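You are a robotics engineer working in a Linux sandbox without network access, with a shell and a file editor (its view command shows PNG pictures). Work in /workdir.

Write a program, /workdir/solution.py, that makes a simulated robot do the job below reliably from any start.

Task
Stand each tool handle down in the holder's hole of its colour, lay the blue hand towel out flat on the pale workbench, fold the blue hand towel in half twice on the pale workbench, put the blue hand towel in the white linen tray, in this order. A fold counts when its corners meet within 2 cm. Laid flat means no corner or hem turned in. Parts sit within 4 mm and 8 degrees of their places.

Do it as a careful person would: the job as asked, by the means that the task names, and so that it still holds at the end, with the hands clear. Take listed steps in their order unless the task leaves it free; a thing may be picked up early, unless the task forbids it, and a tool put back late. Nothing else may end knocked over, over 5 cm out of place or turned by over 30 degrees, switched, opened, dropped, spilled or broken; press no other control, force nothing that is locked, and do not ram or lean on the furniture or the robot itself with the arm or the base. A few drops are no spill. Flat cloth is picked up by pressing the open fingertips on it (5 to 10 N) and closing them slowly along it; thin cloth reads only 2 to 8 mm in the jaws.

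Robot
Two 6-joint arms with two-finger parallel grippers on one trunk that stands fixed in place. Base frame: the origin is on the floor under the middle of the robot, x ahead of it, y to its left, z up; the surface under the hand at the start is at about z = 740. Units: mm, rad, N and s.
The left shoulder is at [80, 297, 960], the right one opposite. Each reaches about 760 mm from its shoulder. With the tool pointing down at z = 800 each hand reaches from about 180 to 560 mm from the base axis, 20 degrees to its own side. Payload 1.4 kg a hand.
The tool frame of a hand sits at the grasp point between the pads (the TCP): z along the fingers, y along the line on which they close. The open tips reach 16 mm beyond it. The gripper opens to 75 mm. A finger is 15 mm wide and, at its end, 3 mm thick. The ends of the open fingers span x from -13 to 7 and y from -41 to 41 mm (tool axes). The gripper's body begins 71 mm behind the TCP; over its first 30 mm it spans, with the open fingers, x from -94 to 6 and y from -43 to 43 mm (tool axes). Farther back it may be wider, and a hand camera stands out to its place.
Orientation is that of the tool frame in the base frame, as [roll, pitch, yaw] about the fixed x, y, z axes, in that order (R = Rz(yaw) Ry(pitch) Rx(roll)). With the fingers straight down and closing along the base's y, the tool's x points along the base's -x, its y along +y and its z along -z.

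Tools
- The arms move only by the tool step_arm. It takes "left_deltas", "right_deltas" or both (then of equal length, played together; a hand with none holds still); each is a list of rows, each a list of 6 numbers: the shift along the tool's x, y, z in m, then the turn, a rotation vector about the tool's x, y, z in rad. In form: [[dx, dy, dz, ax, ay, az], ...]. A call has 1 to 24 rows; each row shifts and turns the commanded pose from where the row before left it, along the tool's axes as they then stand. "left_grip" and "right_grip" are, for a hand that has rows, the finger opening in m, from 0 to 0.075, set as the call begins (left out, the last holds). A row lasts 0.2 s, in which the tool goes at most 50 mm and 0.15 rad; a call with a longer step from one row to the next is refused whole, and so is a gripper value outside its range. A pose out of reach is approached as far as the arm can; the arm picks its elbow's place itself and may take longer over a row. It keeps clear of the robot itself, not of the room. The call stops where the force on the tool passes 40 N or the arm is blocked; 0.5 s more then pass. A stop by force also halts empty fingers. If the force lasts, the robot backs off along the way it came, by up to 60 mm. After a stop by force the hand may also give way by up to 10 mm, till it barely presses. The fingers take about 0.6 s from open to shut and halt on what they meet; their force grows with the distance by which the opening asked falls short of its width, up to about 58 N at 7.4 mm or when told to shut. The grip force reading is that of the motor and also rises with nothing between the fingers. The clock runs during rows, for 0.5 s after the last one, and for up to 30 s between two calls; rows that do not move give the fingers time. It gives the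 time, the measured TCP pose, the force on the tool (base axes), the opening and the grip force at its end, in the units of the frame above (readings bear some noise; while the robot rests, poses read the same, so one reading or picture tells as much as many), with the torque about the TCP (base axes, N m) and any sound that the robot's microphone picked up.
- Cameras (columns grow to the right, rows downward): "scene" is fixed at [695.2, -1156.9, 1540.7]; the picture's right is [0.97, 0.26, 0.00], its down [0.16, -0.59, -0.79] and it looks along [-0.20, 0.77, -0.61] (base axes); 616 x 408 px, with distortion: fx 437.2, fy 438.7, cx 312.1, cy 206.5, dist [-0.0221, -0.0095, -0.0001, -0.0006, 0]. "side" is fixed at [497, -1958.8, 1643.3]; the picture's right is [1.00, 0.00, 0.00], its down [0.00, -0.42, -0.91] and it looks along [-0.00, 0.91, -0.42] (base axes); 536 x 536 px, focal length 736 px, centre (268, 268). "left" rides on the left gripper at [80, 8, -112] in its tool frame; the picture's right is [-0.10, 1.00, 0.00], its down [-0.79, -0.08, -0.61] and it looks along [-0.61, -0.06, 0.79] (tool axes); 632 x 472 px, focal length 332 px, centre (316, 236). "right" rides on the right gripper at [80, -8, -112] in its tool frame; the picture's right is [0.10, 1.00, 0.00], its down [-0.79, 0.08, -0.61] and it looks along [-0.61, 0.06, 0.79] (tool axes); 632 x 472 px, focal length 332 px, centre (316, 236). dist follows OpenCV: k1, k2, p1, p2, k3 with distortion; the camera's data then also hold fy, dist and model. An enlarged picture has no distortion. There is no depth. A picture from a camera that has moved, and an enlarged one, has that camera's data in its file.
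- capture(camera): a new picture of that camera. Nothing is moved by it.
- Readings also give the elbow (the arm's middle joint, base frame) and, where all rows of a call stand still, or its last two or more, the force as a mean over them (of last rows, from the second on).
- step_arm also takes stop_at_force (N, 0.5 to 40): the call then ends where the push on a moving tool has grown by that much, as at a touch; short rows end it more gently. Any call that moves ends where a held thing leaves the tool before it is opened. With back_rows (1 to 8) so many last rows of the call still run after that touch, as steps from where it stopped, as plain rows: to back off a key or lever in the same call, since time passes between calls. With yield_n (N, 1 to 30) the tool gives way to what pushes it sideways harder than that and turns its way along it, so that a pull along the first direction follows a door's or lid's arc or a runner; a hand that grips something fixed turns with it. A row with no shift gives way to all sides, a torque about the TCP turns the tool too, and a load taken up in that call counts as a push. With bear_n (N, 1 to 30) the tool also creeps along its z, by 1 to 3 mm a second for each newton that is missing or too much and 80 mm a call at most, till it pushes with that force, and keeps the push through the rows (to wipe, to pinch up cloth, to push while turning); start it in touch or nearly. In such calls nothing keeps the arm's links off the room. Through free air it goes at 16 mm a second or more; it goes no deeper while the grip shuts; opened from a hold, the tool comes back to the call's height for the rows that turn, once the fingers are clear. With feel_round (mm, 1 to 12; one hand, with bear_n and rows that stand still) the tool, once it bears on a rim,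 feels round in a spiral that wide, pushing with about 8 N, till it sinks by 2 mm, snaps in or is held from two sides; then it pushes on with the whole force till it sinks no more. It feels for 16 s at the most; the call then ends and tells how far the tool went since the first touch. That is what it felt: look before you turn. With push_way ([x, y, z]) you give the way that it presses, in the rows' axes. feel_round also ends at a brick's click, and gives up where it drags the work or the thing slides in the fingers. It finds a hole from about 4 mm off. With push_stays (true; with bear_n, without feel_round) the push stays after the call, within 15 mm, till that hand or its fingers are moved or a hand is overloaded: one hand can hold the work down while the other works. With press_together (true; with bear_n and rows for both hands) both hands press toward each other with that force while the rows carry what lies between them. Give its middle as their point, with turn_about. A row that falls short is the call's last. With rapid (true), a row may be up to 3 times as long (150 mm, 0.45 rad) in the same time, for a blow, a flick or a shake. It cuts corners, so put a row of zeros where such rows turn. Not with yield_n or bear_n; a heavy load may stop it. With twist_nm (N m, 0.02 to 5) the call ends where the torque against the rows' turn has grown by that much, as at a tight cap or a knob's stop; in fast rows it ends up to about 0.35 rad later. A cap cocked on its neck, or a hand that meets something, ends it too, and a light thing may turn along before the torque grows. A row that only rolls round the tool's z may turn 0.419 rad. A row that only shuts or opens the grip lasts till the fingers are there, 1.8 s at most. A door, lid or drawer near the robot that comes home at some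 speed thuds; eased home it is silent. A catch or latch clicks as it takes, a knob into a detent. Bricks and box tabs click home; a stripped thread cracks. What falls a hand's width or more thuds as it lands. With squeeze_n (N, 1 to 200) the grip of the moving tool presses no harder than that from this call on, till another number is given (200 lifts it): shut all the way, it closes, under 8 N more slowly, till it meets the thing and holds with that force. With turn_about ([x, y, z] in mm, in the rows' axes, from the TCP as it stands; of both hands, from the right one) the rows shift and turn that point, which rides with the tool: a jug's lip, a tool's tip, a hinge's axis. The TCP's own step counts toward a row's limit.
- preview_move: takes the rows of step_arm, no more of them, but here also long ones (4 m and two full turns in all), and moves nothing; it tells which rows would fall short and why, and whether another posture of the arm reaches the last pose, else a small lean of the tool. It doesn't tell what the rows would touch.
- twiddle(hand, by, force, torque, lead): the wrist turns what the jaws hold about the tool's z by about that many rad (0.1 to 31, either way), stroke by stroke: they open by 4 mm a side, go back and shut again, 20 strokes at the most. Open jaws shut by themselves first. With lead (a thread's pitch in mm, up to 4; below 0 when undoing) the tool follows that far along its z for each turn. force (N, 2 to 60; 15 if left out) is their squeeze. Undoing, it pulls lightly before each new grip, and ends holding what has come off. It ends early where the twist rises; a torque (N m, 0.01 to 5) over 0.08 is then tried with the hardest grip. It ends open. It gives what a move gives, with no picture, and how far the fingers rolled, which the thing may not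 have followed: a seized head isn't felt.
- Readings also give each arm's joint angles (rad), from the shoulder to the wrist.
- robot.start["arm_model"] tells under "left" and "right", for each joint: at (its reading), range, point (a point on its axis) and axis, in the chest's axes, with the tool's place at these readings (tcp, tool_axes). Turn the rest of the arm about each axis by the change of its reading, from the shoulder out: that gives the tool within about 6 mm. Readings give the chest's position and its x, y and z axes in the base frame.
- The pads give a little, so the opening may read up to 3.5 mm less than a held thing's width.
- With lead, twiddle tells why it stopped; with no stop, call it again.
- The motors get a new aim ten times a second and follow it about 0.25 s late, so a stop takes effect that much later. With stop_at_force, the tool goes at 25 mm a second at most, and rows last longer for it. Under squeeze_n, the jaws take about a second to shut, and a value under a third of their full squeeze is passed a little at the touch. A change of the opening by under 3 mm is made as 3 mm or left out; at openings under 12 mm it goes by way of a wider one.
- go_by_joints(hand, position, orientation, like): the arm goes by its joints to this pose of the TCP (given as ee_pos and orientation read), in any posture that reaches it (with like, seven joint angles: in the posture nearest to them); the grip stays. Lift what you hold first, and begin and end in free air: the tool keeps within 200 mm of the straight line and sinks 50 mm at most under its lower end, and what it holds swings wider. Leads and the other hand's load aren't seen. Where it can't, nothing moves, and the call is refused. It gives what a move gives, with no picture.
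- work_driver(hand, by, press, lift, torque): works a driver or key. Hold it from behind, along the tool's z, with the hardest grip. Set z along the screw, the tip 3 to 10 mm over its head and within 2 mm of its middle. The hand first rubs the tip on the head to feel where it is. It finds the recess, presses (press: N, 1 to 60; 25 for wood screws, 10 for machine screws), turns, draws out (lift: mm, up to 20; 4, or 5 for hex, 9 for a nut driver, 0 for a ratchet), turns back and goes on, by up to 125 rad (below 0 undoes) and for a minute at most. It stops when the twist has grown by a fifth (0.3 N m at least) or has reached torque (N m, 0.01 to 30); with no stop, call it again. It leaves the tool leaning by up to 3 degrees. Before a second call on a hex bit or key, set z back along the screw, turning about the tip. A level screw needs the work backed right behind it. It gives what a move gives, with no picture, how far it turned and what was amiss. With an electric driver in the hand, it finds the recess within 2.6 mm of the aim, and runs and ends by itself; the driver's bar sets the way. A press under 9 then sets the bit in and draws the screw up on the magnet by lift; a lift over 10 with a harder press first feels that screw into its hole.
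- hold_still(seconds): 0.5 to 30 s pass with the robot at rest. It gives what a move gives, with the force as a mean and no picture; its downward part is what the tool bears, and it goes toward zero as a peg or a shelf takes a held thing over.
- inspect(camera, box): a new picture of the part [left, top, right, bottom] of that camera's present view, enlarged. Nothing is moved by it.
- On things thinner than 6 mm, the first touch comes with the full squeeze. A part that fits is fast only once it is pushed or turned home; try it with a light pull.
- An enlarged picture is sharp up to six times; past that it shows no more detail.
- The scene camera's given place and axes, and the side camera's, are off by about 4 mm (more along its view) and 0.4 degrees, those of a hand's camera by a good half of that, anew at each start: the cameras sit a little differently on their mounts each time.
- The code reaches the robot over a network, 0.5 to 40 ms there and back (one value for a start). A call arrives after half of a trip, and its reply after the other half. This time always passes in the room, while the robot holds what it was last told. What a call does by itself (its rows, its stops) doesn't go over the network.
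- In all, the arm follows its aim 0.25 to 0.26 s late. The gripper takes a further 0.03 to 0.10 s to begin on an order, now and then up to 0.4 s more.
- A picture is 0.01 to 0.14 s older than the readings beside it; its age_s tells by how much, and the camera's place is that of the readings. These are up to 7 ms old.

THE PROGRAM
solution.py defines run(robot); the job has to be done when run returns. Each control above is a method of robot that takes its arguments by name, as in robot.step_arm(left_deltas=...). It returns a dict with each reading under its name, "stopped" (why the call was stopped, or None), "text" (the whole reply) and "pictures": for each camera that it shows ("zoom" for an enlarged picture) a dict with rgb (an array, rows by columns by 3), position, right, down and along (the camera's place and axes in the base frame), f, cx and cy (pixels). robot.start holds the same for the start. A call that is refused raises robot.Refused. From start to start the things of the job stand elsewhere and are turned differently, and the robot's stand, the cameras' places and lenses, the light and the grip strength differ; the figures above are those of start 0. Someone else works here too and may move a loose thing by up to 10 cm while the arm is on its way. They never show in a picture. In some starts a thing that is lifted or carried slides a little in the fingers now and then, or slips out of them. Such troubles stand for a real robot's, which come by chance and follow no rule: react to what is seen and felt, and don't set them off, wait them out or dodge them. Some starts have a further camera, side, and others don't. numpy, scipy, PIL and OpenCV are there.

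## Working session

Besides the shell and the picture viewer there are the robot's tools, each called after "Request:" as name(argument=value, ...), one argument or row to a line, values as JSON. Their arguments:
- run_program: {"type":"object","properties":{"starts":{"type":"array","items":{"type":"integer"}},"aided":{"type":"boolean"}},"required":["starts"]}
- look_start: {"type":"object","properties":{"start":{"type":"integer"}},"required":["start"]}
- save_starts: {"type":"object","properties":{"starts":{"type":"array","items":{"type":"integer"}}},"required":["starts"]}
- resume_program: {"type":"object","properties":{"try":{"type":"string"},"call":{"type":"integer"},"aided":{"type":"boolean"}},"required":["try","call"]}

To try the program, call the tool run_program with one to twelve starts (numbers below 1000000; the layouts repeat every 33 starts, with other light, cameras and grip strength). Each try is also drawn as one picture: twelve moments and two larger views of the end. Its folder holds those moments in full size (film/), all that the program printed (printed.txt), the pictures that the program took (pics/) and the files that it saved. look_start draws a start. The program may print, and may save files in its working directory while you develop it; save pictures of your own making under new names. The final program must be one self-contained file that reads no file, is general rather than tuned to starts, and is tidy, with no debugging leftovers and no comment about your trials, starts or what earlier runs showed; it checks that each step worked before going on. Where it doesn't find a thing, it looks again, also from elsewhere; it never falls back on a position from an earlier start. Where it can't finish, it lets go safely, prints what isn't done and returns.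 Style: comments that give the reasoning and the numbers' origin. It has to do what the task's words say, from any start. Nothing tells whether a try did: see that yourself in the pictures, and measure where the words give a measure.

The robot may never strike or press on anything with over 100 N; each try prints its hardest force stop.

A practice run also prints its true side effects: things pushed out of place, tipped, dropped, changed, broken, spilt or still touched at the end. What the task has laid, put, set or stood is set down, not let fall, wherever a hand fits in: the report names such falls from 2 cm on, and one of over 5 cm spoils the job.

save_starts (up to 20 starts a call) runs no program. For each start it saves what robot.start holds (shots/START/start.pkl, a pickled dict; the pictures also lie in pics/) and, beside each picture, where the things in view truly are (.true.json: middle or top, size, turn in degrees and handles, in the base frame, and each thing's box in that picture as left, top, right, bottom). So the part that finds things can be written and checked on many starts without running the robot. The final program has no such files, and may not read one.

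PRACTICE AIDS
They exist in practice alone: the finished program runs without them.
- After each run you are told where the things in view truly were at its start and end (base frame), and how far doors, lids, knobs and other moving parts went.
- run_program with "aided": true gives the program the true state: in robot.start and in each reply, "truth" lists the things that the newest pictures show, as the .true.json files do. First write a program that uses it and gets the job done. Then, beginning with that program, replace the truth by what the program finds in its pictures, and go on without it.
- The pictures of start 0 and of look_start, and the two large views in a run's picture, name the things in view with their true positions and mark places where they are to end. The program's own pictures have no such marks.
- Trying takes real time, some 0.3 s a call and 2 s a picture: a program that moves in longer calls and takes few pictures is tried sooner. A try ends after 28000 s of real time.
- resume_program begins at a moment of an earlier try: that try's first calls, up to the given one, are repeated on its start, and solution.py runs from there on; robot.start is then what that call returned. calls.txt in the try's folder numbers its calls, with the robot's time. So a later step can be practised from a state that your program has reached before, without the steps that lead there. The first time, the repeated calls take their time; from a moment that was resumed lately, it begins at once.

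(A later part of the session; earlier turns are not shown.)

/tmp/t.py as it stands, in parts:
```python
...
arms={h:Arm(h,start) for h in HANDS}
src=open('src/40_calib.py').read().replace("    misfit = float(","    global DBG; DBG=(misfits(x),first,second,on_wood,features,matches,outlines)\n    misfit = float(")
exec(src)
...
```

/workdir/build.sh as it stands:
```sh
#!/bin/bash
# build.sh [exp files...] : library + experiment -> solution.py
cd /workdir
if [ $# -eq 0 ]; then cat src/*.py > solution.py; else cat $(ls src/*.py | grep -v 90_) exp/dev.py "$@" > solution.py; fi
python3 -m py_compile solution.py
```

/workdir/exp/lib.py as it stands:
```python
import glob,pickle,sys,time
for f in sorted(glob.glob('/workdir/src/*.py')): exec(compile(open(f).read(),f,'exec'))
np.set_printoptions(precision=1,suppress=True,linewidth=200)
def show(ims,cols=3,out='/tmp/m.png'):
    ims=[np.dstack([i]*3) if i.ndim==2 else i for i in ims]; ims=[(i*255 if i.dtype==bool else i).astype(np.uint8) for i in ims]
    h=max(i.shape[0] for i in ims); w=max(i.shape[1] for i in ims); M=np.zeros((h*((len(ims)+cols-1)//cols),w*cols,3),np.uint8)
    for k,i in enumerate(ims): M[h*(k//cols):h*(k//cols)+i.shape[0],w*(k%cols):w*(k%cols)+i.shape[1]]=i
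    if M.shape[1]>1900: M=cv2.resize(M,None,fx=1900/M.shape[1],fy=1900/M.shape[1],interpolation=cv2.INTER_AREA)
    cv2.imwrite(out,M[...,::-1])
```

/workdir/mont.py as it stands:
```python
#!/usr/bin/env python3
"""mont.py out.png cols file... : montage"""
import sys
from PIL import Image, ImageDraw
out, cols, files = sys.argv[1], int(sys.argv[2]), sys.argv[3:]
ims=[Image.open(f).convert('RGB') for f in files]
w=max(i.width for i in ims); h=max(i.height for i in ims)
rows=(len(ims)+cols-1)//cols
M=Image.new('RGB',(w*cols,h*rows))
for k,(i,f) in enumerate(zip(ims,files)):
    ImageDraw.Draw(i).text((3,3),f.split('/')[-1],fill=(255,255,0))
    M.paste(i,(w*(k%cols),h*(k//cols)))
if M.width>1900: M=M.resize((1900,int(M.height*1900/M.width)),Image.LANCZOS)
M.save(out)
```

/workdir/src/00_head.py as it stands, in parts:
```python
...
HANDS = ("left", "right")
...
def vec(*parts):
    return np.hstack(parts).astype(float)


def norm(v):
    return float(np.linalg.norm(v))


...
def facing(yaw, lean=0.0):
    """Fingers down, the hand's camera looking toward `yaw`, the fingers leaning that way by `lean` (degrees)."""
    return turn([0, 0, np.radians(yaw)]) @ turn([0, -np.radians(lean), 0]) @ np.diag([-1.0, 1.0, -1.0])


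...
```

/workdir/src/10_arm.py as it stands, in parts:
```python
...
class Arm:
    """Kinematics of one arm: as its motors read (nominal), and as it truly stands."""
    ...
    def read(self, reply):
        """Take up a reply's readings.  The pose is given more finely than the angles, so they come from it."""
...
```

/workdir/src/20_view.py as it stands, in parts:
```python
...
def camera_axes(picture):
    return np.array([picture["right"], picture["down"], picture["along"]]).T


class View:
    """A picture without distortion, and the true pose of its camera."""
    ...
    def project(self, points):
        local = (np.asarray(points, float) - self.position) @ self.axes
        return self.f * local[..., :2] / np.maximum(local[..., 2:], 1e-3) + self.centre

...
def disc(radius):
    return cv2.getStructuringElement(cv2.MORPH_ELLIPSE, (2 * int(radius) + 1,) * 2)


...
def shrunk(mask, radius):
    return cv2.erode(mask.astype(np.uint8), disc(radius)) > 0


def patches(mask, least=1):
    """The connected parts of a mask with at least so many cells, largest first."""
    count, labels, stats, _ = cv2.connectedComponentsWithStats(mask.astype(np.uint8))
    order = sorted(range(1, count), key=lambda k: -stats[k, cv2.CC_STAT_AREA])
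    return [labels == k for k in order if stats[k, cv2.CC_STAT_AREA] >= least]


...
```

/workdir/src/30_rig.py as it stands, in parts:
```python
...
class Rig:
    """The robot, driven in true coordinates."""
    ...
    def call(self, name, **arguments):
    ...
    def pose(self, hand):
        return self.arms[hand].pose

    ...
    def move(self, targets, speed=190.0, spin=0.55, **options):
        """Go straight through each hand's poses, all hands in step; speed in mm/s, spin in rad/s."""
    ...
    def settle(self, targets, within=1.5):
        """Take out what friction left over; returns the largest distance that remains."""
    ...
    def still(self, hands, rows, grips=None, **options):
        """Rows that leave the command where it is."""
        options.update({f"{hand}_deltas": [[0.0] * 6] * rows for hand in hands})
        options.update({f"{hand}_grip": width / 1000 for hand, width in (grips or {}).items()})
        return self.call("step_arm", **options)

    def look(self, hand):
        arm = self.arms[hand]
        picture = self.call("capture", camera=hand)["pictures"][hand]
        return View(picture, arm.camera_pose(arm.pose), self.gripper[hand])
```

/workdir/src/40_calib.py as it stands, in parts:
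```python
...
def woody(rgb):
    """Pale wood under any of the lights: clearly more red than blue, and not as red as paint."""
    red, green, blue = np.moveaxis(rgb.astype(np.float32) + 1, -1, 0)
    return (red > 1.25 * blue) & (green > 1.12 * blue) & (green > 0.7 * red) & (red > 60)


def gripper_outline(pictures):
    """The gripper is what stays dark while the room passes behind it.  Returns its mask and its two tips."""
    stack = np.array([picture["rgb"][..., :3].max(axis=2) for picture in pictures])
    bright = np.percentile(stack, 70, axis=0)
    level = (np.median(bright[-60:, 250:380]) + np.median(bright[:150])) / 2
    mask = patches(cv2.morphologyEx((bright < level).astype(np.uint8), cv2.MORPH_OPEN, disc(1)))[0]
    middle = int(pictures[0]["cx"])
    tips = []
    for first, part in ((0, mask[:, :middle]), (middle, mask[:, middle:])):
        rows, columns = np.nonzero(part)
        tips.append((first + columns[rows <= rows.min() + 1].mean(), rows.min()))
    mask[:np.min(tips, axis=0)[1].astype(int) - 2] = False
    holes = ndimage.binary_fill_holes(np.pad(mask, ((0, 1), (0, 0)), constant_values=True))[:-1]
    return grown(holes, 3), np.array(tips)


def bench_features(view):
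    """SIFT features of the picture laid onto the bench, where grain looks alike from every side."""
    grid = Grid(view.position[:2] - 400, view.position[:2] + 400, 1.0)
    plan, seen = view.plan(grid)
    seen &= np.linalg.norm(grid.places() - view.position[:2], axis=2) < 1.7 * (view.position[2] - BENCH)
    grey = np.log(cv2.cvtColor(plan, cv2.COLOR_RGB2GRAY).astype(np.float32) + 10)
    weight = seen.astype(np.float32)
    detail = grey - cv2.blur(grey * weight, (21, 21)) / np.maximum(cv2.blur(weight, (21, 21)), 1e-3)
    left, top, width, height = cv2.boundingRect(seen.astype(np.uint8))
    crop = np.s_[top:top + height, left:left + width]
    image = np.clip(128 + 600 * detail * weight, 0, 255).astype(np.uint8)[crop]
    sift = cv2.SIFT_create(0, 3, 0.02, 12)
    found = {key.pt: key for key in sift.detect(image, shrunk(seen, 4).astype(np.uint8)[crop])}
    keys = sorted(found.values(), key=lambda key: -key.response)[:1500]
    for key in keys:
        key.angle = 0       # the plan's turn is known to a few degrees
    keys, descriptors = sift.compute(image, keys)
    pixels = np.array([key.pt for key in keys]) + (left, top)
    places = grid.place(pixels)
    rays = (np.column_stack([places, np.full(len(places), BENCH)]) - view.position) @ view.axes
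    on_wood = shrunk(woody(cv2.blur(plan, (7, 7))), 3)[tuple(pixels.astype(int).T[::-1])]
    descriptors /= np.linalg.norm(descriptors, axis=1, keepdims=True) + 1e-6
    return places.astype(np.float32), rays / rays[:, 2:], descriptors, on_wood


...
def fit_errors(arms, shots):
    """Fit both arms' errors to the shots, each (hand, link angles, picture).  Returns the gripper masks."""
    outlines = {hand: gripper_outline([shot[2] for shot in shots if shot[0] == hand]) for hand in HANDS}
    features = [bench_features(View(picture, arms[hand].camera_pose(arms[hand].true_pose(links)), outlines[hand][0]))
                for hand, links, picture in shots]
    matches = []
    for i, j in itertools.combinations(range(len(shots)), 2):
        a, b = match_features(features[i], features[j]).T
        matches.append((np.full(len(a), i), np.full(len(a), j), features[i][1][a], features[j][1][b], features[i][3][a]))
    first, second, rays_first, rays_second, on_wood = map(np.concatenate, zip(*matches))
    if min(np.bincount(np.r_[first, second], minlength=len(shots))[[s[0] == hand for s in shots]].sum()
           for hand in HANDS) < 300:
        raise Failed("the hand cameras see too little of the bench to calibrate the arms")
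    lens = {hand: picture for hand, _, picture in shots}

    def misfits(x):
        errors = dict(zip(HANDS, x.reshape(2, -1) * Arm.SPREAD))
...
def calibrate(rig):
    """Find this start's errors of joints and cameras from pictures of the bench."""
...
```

View /tmp/m.png

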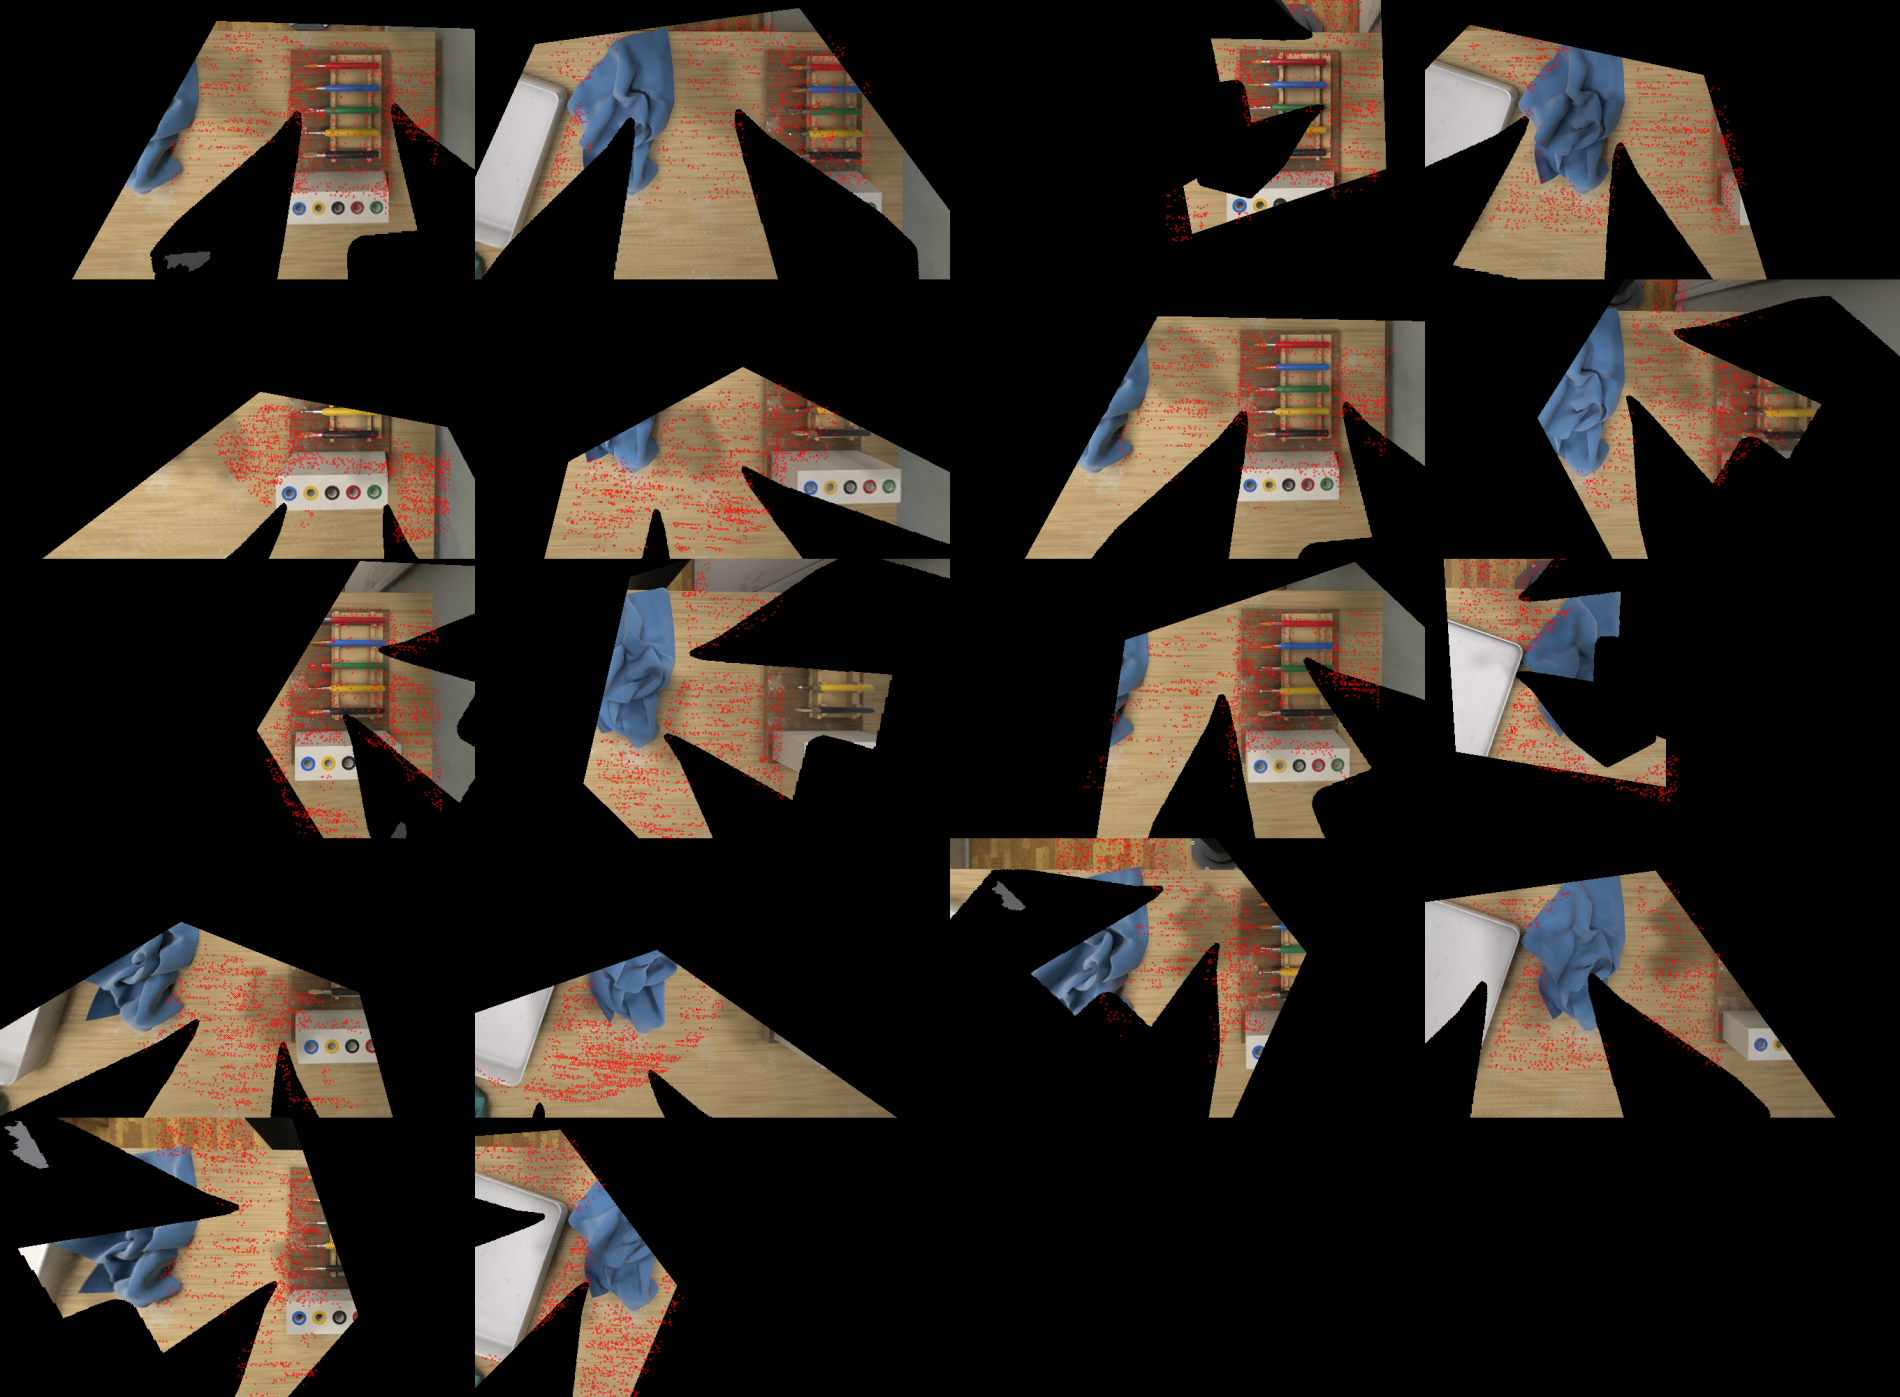

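```bash
cd /workdir; python3 - <<'EOF'
import re
s=open('src/40_calib.py').read()
s=s.replace('''    on_wood = shrunk(woody(cv2.blur(plan, (7, 7))), 3)[tuple(pixels.astype(int).T[::-1])]
''','''    # Only open, pale wood is the bench top itself: the tool board is darker, and its rest is crossed by tools.
    smooth = cv2.medianBlur(plan, 9)
    wood = woody(smooth) & seen
    pale = wood & (smooth[..., 1] > 0.72 * np.percentile(np.r_[smooth[..., 1][wood], 0], 85))
    on_wood = shrunk(pale | ~seen, 18)[tuple(pixels.astype(int).T[::-1])]
''')
s=s.replace('''    stack = np.array([picture["rgb"][..., :3].max(axis=2) for picture in pictures])
    bright = np.percentile(stack, 70, axis=0)
    level = (np.median(bright[-60:, 250:380]) + np.median(bright[:150])) / 2
    mask = patches(cv2.morphologyEx((bright < level).astype(np.uint8), cv2.MORPH_OPEN, disc(1)))[0]
''','''    stack = np.array([picture["rgb"][..., :3] for picture in pictures])
    bright = np.percentile(stack.max(axis=3), 70, axis=0)
    level = (np.median(bright[-60:, 250:380]) + np.median(bright[:150])) / 2
    colourless = np.ptp(stack, axis=3).max(axis=0) < 30        # facets that catch the light
    mask = patches(cv2.morphologyEx(((bright < level) | colourless).astype(np.uint8), cv2.MORPH_OPEN, disc(1)))[0]
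''').replace("what stays dark while","what stays dark or grey while")
s=s.replace("features[i][3][a]))","features[i][3][a] & features[j][3][b]))")
open('src/40_calib.py','w').write(s)
EOF
python3 /tmp/t.py
```

```text
0.7828938920051822
8368 2908 perp 0.7019228518737166 par 1.1449337263162387 [-0.65  0.5   0.21  0.26 -0.74  0.77  0.77  1.1 ]
0 left 907 0.78 0.89 219
1 right 1162 0.57 0.7 247
2 left 434 0.95 0.76 27
3 right 1153 0.54 0.81 565
4 left 667 0.7 1.11 246
5 right 1237 0.65 1.3 522
6 left 1028 0.72 1.47 215
7 right 1144 0.6 1.31 201
8 left 765 1.11 5.94 48
9 right 1044 0.79 1.0 674
10 left 1211 0.52 0.66 266
11 right 549 0.67 1.05 356
12 left 962 0.79 0.98 380
13 right 626 1.39 1.35 500
14 left 1035 0.75 3.27 162
15 right 958 0.49 1.01 365
16 left 1099 0.62 0.96 358
17 right 755 1.48 3.12 465
left [-12.55  -4.89   0.87] [-0.04  0.2  -0.49]
left [-11.97  -3.23   0.83] [-0.1   0.18 -0.18]
left [-11.72  -3.12   0.61] [-0.09  0.26 -0.31]
left [-12.62  -5.23   1.12] [-0.05  0.17 -0.48]
left [-12.27  -4.54   1.99] [ 0.03 -0.04 -0.56]
left [-12.78  -3.23   1.55] [ 0.12  0.19 -0.33]
left [-14.69  -6.83   2.35] [0.79 0.08 0.28]
left [-15.03  -5.41  -0.51] [ 0.08 -0.26 -0.63]
left [-13.6   -5.4    0.66] [-0.26  0.2  -0.51]
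left [-12.45  -4.36   0.55] [-0.04  0.28 -0.26]
left [-12.65  -6.94   1.13] [-0.12 -0.08 -0.54]
left [-12.33  -4.17   0.77] [-0.19 -0.22 -0.27]
left [-11.89  -3.54   2.73] [ 0.12 -0.36 -0.29]
left [-12.5   -6.43   0.6 ] [-0.03  0.06 -0.49]
left [-12.7   -6.47   0.46] [ 0.13  0.23 -0.42]
left [-12.59  -2.93   1.84] [-0.31 -0.04 -0.1 ]
left [-14.31  -5.62   1.31] [-0.1  -0.02 -0.37]
left [-14.81  -5.86   1.06] [-0.11  0.46 -0.55]
left [-13.11  -3.35   1.14] [-0.09 -0.1  -0.38]
left [-12.09  -6.82   3.41] [-0.53 -0.71 -0.47]
left [-14.07  -5.39   0.67] [-0.16 -0.04 -0.6 ]
left [-12.77  -3.53   1.12] [-0.16  0.08 -0.48]
left [-12.4   -3.23   1.51] [-0.24  0.05 -0.2 ]
left [-12.19  -2.98   1.76] [-0.16  0.35 -0.2 ]
left [-12.81  -2.28   1.81] [-0.09 -0.25 -0.33]
right [-15.87  -3.19   2.83] [-0.3   0.33 -0.62]
right [-15.54  -3.89   2.2 ] [-0.26  0.37 -0.44]
right [-15.59  -4.82   1.94] [-0.31  0.49 -0.45]
right [-15.82  -3.23   2.92] [-0.42  0.26 -0.43]
right [-15.8   -2.41   2.5 ] [-0.42 -0.04 -0.5 ]
right [-14.84  -4.68   1.91] [-0.48  0.25 -0.6 ]
right [-16.57  -3.58   2.46] [-0.58  0.34 -0.48]
right [-14.04  -3.87   1.51] [-0.34  0.25 -0.67]
right [-16.59  -5.01   2.19] [-0.54  0.01 -0.68]
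right [-13.24  -6.48   2.16] [-0.06 -0.   -0.84]
right [-14.62  -5.13   2.4 ] [ 0.02  0.12 -0.52]
right [-15.24  -3.92   1.71] [-0.36  0.31 -0.53]
right [-15.26  -4.17   1.91] [-0.3   0.21 -0.53]
right [-16.06  -5.37   2.92] [-0.04  0.12 -0.68]
```

View /tmp/m.png

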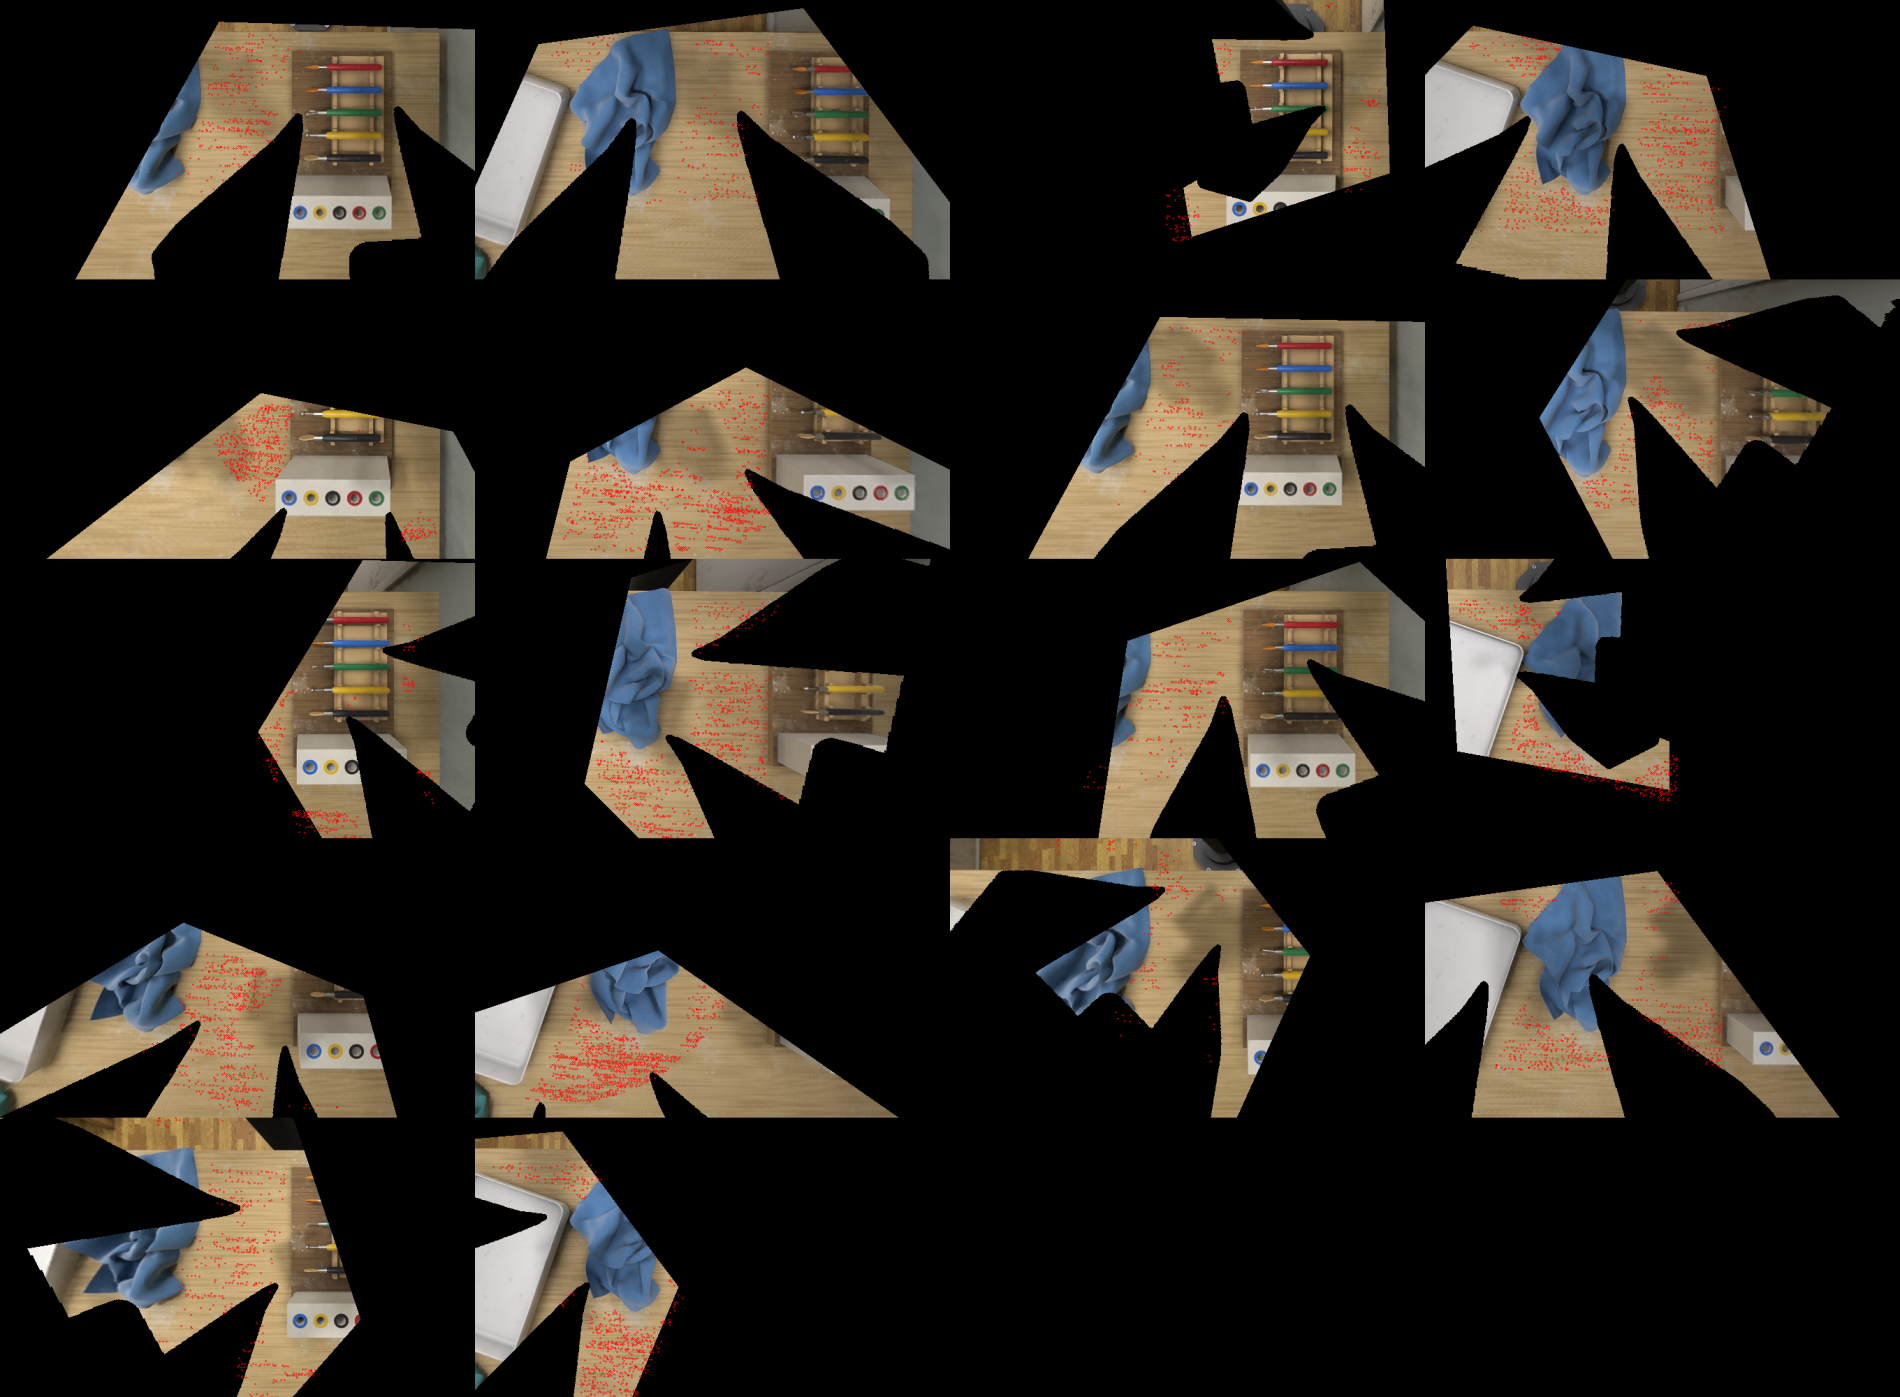

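```bash
cd /workdir; cat > exp/dev.py <<'EOF'

import pickle, time, os, copy
np.set_printoptions(precision=1,suppress=True,linewidth=200)
def dump(name,obj): pickle.dump(obj,open(name+'.pkl','wb'))
class Spy:
    """counts calls and keeps the newest truth"""
    def __init__(s,robot,n=0): s._r=robot; s.n=n; s.start=robot.start; s.Refused=robot.Refused; s.truth={}; s.last=robot.start; s._t(robot.start)
    def _t(s,r):
        for t in r.get('truth') or []: s.truth[t['name']]=t
    def __getattr__(s,name):
        def f(**kw):
            s.n+=1; r=getattr(s._r,name)(**kw); s._t(r)
            if 'clock' in r: s.last=r
            if r.get('stopped') or 'out of reach' in r['text']: print('   !',s.n,r['stopped'],[l for l in r['text'].split('\n') if not l.startswith(('left_','right_','chest','clock')) and 'joints allow' not in l])
            return r
        return f
def extra(r): return [l for l in r['text'].split('\n') if not l.startswith(('left_','right_','chest','clock')) and 'joints allow' not in l]
def checkpoint(rig,name,more=None):
    dump('cp_'+name,(rig.robot.n,{h:dict(a.__dict__) for h,a in rig.arms.items()},rig.gripper,more)); print('CHECKPOINT',name,'call',rig.robot.n,'clock',rig.robot.last['clock'])
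def restore(robot,path):
    n,arms,gr,more=pickle.load(open('/workdir/runs/'+path+'.pkl','rb'))
    rig=Rig.__new__(Rig); rig.robot=Spy(robot,n); rig.gripper=gr; rig.arms={}
    for h,d in arms.items(): a=Arm.__new__(Arm); a.__dict__.update(d); rig.arms[h]=a
    rig.more=more
    return rig
def scene(rig,centre=(380,-30,800),half=330,cam='scene'):
    p=SC.get(cam)
    if p is None: p=SC[cam]=rig.call('capture',camera=cam)['pictures'][cam]
    v=View(p,(p['position'],camera_axes(p))); c=v.project(centre); r=half*v.f/norm(vec(centre)-v.position); h,w=v.rgb.shape[:2]
    box=[max(0,c[0]-r),max(0,c[1]-r*h/w),min(w,c[0]+r),min(h,c[1]+r*h/w)]
    return rig.call('inspect',camera=cam,box=[int(b) for b in box])['pictures']['zoom']
SC={}
def tow(rig,msg=''):
    t=rig.robot.truth.get('blue hand towel',{}); print('  [',rig.robot.n,msg,'] towel',t.get('own_corners'),'open',t.get('lies_open'),'top',t.get('top_z'),{k:v for k,v in t.items() if k not in('name','centre','corners','top_z','own_corners','lies_open','box')})
    return np.array(t.get('own_corners',[]))
def state(rig,h,msg=''):
    a=rig.arms[h]; r=rig.robot.last; print('  [',rig.robot.n,msg,']',h,a.pose[0],'F',a.force,'open',a.opening,r[h+'_grip_force'],'lag',(a.command-a.q)*1000,extra(r))
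EOF
cat > exp/t1.py <<'EOF'
def run(robot):
    rig=Rig(Spy(robot)); calibrate(rig)
    for h in HANDS: a=rig.arms[h]; print(h,np.degrees(a.errors[:6]),a.errors[6:9],np.degrees(a.errors[9:11]),a.errors[11:14],np.degrees(a.errors[14:]))
    rig.move({'left':(vec(330,280,980),facing(0)),'right':(vec(330,-280,980),facing(0))})
    checkpoint(rig,'cal')
    c=tow(rig)
    h='left'; tgt=c[3][:2]+[35,-25]; R=facing(-45)
    rig.move({h:(vec(tgt,830),R)},grips={h:40}); rig.settle({h:(vec(tgt,830),R)}); rig.look(h)
    rig.move({h:(vec(tgt,762),R)},speed=80); state(rig,h,'low'); rig.look(h)
    rig.still([h],8,bear_n=7); state(rig,h,'bear'); rig.look(h)
    for w in (28,16,0):
        rig.still([h],4,grips={h:w},bear_n=7); state(rig,h,f'close {w}'); rig.look(h); tow(rig)
    rig.move({h:(vec(tgt,800),R)},speed=60); state(rig,h,'lift'); rig.look(h); scene(rig); tow(rig)
    t=time.time()
    rig.move({h:(vec(330,50,950),R)},speed=100); state(rig,h,'lift'); rig.look(h); scene(rig); tow(rig); print(time.time()-t)
    rig.move({h:(vec(380,50,1100),facing(-40,40))},speed=100); state(rig,h,'lift'); scene(rig,(380,50,950),400); tow(rig)
    rig.move({h:(vec(420,50,1200),facing(-35,65))},speed=100); state(rig,h,'lift'); scene(rig,(380,50,950),400); scene(rig,(380,50,950),300,'side'); rig.look('right'); tow(rig)
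    checkpoint(rig,'hang')
EOF
./build.sh exp/t1.py
```

```text
(no output)
```

Request:
run_program(
  starts=[1],
  aided=true,
)

```text
start 1: the program ran to its end; ended at 56 s after 52 calls; force stops 0; side effects: kit towel is still touched; picture: runs/006_start1/film.png
truly, at the start (base frame, mm): clay tool holder middle [512.0, 290.0, 771.0], turned -90.0 degrees; red round brush middle [252.0, 295.0, 767.0], turned 135.0 degrees; blue flat brush middle [297.0, 296.0, 767.0], turned 135.0 degrees; green loop tool middle [342.0, 293.0, 767.0], turned 134.0 degrees; yellow ball tool middle [387.0, 295.0, 767.0], turned 139.0 degrees; black paddle tool middle [432.0, 294.0, 767.0], turned 137.0 degrees; blue hand towel middle [371.0, -108.0, 757.0], its own corners [[438.0, -85.0, 741.0], [466.0, -171.0, 789.0], [339.0, -223.0, 741.0], [176.0, -31.0, 734.0]], 35% lying open; pale workbench top [532.0, -100.0, 740.0], turned -90.0 degrees; kit tray top [396.0, -505.0, 744.0], turned -87.0 degrees; tool rest middle [342.0, 324.0, 757.0], turned -90.0 degrees; tool board middle [387.0, 290.0, 744.0], turned -90.0 degrees
truly, at the end (base frame, mm): clay tool holder middle [512.0, 290.0, 771.0], turned -90.0 degrees; blue flat brush middle [297.0, 296.0, 767.0], turned 135.0 degrees; black paddle tool middle [432.0, 294.0, 767.0], turned 137.0 degrees; blue hand towel middle [436.0, 22.0, 951.0], its own corners [[423.0, 34.0, 762.0], [435.0, -78.0, 741.0], [473.0, 46.0, 958.0], [413.0, 50.0, 1153.0]], 13% lying open; pale workbench top [532.0, -100.0, 740.0], turned -90.0 degrees; kit tray top [396.0, -505.0, 744.0], turned -87.0 degrees; white linen tray middle [396.0, -505.0, 755.0], turned -87.0 degrees
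209.  -54.5 759.2] F [-0.1  1.   3.9] open 26.4 0.2 lag [ 3.3  5.3 10.7 -2.  -1.9  6.4] ["left hand out of reach, approached as far as the arm can: row 1 (row 1: the arm would meet the robot's body; short by 0.0 mm and 0.0 rad)"]
  [ 34  ] towel [[438.0, -85.0, 741.0], [466.0, -172.0, 789.0], [339.0, -222.0, 741.0], [184.0, -26.0, 741.0]] open 0.35 top 802.0 {}
   ! 35 None ["left hand out of reach, approached as far as the arm can: row 1 (row 1: the arm would meet the robot's body; short by 0.0 mm and 0.0 rad)"]
  [ 35 close 16 ] left [209.3 -54.3 758.9] F [-1.8  4.1  6. ] open 16.6 0.1 lag [ 5.1  4.2 11.3 -2.3  1.6  6.3] ["left hand out of reach, approached as far as the arm can: row 1 (row 1: the arm would meet the robot's body; short by 0.0 mm and 0.0 rad)"]
  [ 36  ] towel [[438.0, -83.0, 741.0], [466.0, -172.0, 789.0], [339.0, -222.0, 741.0], [194.0, -23.0, 741.0]] open 0.35 top 801.0 {}
   ! 37 None ["left hand out of reach, approached as far as the arm can: row 1 (row 1: the arm would meet the robot's body; short by 0.0 mm and 0.0 rad)"]
  [ 37 close 0 ] left [208.8 -54.6 759.1] F [-1.1  1.2  4.2] open 1.9 50.8 lag [ 3.6  3.8 13.1 -4.   0.6  6.8] ["left hand out of reach, approached as far as the arm can: row 1 (row 1: the arm would meet the robot's body; short by 0.0 mm and 0.0 rad)"]
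  [ 38  ] towel [[438.0, -83.0, 741.0], [466.0, -172.0, 789.0], [338.0, -222.0, 741.0], [189.0, -22.0, 741.0]] open 0.34 top 800.0 {}
  [ 39 lift ] left [213.9 -55.9 790.6] F [ 0.9 -4.1 -1.9] open 1.9 51.2 lag [ -2.6 -15.  -15.    8.8   0.    7.5] []
  [ 42  ] towel [[438.0, -83.0, 741.0], [466.0, -171.0, 789.0], [339.0, -222.0, 741.0], [183.0, -31.0, 772.0]] open 0.34 top 794.0 {}
  [ 43 lift ] left [329.7  51.  946.9] F [ 1.  -1.  -0.2] open 1.9 51.0 lag [ -6.2  12.4 -15.    8.8  -7.5  -7.5] []
  [ 45  ] towel [[440.0, -80.0, 742.0], [465.0, -173.0, 789.0], [207.0, 23.0, 741.0], [305.0, 82.0, 927.0]] open 0.32 top 941.0 {}
12.750907182693481
  [ 46 lift ] left [ 378.6   51.6 1099. ] F [ 2.2 -2.1  1.1] open 1.9 50.6 lag [ -3.6 -15.   15.   -8.8  -2.7   7.5] []
  [ 47  ] towel [[435.0, -64.0, 741.0], [409.0, -177.0, 741.0], [435.0, 17.0, 852.0], [357.0, 59.0, 1059.0]] open 0.25 top 1091.0 {}
  [ 48 lift ] left [ 418.4   51.6 1198.3] F [ 3.6 -2.4  3.8] open 1.9 50.3 lag [-3.3 -3.6 -1.8 -4.8  7.5  5.8] []
  [ 52  ] towel [[423.0, 34.0, 762.0], [435.0, -78.0, 741.0], [473.0, 46.0, 958.0], [413.0, 50.0, 1153.0]] open 0.13 top 1199.0 {}
CHECKPOINT hang call 52 clock 55.7
```

```bash
cd /workdir; d=$(ls -d runs/* | tail -1); cat $d/printed.txt; ./mont.py /tmp/m.png 4 $(ls $d/pics/*.png | tail -16)
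```

```text
calibrated: pictures agree within 0.89 mm
left [ 0.1  0.9 -0.1 -1.5  0.6 -0.7] [-5.1  1.1  5.6] [-0.2 -0.9] [-1.5 -0.1 -3. ] [-0.4  0.  -0.2]
right [ 0.  -0.1  0.4  0.5 -0.5 -1. ] [ 5.1 -1.1  1.4] [ 0.1 -0.8] [-2.3 -1.2  0. ] [-0.1  0.1 -0.1]
CHECKPOINT cal call 25 clock 32.6
  [ 25  ] towel [[438.0, -85.0, 741.0], [466.0, -171.0, 789.0], [339.0, -223.0, 741.0], [176.0, -31.0, 734.0]] open 0.35 top 802.0 {}
  [ 29 low ] left [210.1 -53.9 761. ] F [0.9 0.2 0.7] open 40.1 0.1 lag [ 4.4  7.7 14.  -8.8 -4.7  6.7] []
   ! 31 None ["left hand out of reach, approached as far as the arm can: row 2 (row 2: the arm would meet the robot's body; short by 0.0 mm and 0.0 rad)"]
  [ 31 bear ] left [209.6 -54.3 759.3] F [0.7 0.  4.3] open 40.1 0.0 lag [ 3.3  6.4  9.5 -0.9 -5.4  5.5] ["left hand out of reach, approached as far as the arm can: row 2 (row 2: the arm would meet the robot's body; short by 0.0 mm and 0.0 rad)"]
   ! 33 None ["left hand out of reach, approached as far as the arm can: row 1 (row 1: the arm would meet the robot's body; short by 0.0 mm and 0.0 rad)"]
  [ 33 close 28 ] left [209.  -54.5 759.2] F [-0.1  1.   3.9] open 26.4 0.2 lag [ 3.3  5.3 10.7 -2.  -1.9  6.4] ["left hand out of reach, approached as far as the arm can: row 1 (row 1: the arm would meet the robot's body; short by 0.0 mm and 0.0 rad)"]
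  [ 34  ] towel [[438.0, -85.0, 741.0], [466.0, -172.0, 789.0], [339.0, -222.0, 741.0], [184.0, -26.0, 741.0]] open 0.35 top 802.0 {}
   ! 35 None ["left hand out of reach, approached as far as the arm can: row 1 (row 1: the arm would meet the robot's body; short by 0.0 mm and 0.0 rad)"]
  [ 35 close 16 ] left [209.3 -54.3 758.9] F [-1.8  4.1  6. ] open 16.6 0.1 lag [ 5.1  4.2 11.3 -2.3  1.6  6.3] ["left hand out of reach, approached as far as the arm can: row 1 (row 1: the arm would meet the robot's body; short by 0.0 mm and 0.0 rad)"]
  [ 36  ] towel [[438.0, -83.0, 741.0], [466.0, -172.0, 789.0], [339.0, -222.0, 741.0], [194.0, -23.0, 741.0]] open 0.35 top 801.0 {}
   ! 37 None ["left hand out of reach, approached as far as the arm can: row 1 (row 1: the arm would meet the robot's body; short by 0.0 mm and 0.0 rad)"]
  [ 37 close 0 ] left [208.8 -54.6 759.1] F [-1.1  1.2  4.2] open 1.9 50.8 lag [ 3.6  3.8 13.1 -4.   0.6  6.8] ["left hand out of reach, approached as far as the arm can: row 1 (row 1: the arm would meet the robot's body; short by 0.0 mm and 0.0 rad)"]
  [ 38  ] towel [[438.0, -83.0, 741.0], [466.0, -172.0, 789.0], [338.0, -222.0, 741.0], [189.0, -22.0, 741.0]] open 0.34 top 800.0 {}
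  [ 39 lift ] left [213.9 -55.9 790.6] F [ 0.9 -4.1 -1.9] open 1.9 51.2 lag [ -2.6 -15.  -15.    8.8   0.    7.5] []
  [ 42  ] towel [[438.0, -83.0, 741.0], [466.0, -171.0, 789.0], [339.0, -222.0, 741.0], [183.0, -31.0, 772.0]] open 0.34 top 794.0 {}
  [ 43 lift ] left [329.7  51.  946.9] F [ 1.  -1.  -0.2] open 1.9 51.0 lag [ -6.2  12.4 -15.    8.8  -7.5  -7.5] []
  [ 45  ] towel [[440.0, -80.0, 742.0], [465.0, -173.0, 789.0], [207.0, 23.0, 741.0], [305.0, 82.0, 927.0]] open 0.32 top 941.0 {}
12.750907182693481
  [ 46 lift ] left [ 378.6   51.6 1099. ] F [ 2.2 -2.1  1.1] open 1.9 50.6 lag [ -3.6 -15.   15.   -8.8  -2.7   7.5] []
  [ 47  ] towel [[435.0, -64.0, 741.0], [409.0, -177.0, 741.0], [435.0, 17.0, 852.0], [357.0, 59.0, 1059.0]] open 0.25 top 1091.0 {}
  [ 48 lift ] left [ 418.4   51.6 1198.3] F [ 3.6 -2.4  3.8] open 1.9 50.3 lag [-3.3 -3.6 -1.8 -4.8  7.5  5.8] []
  [ 52  ] towel [[423.0, 34.0, 762.0], [435.0, -78.0, 741.0], [473.0, 46.0, 958.0], [413.0, 50.0, 1153.0]] open 0.13 top 1199.0 {}
CHECKPOINT hang call 52 clock 55.7
```

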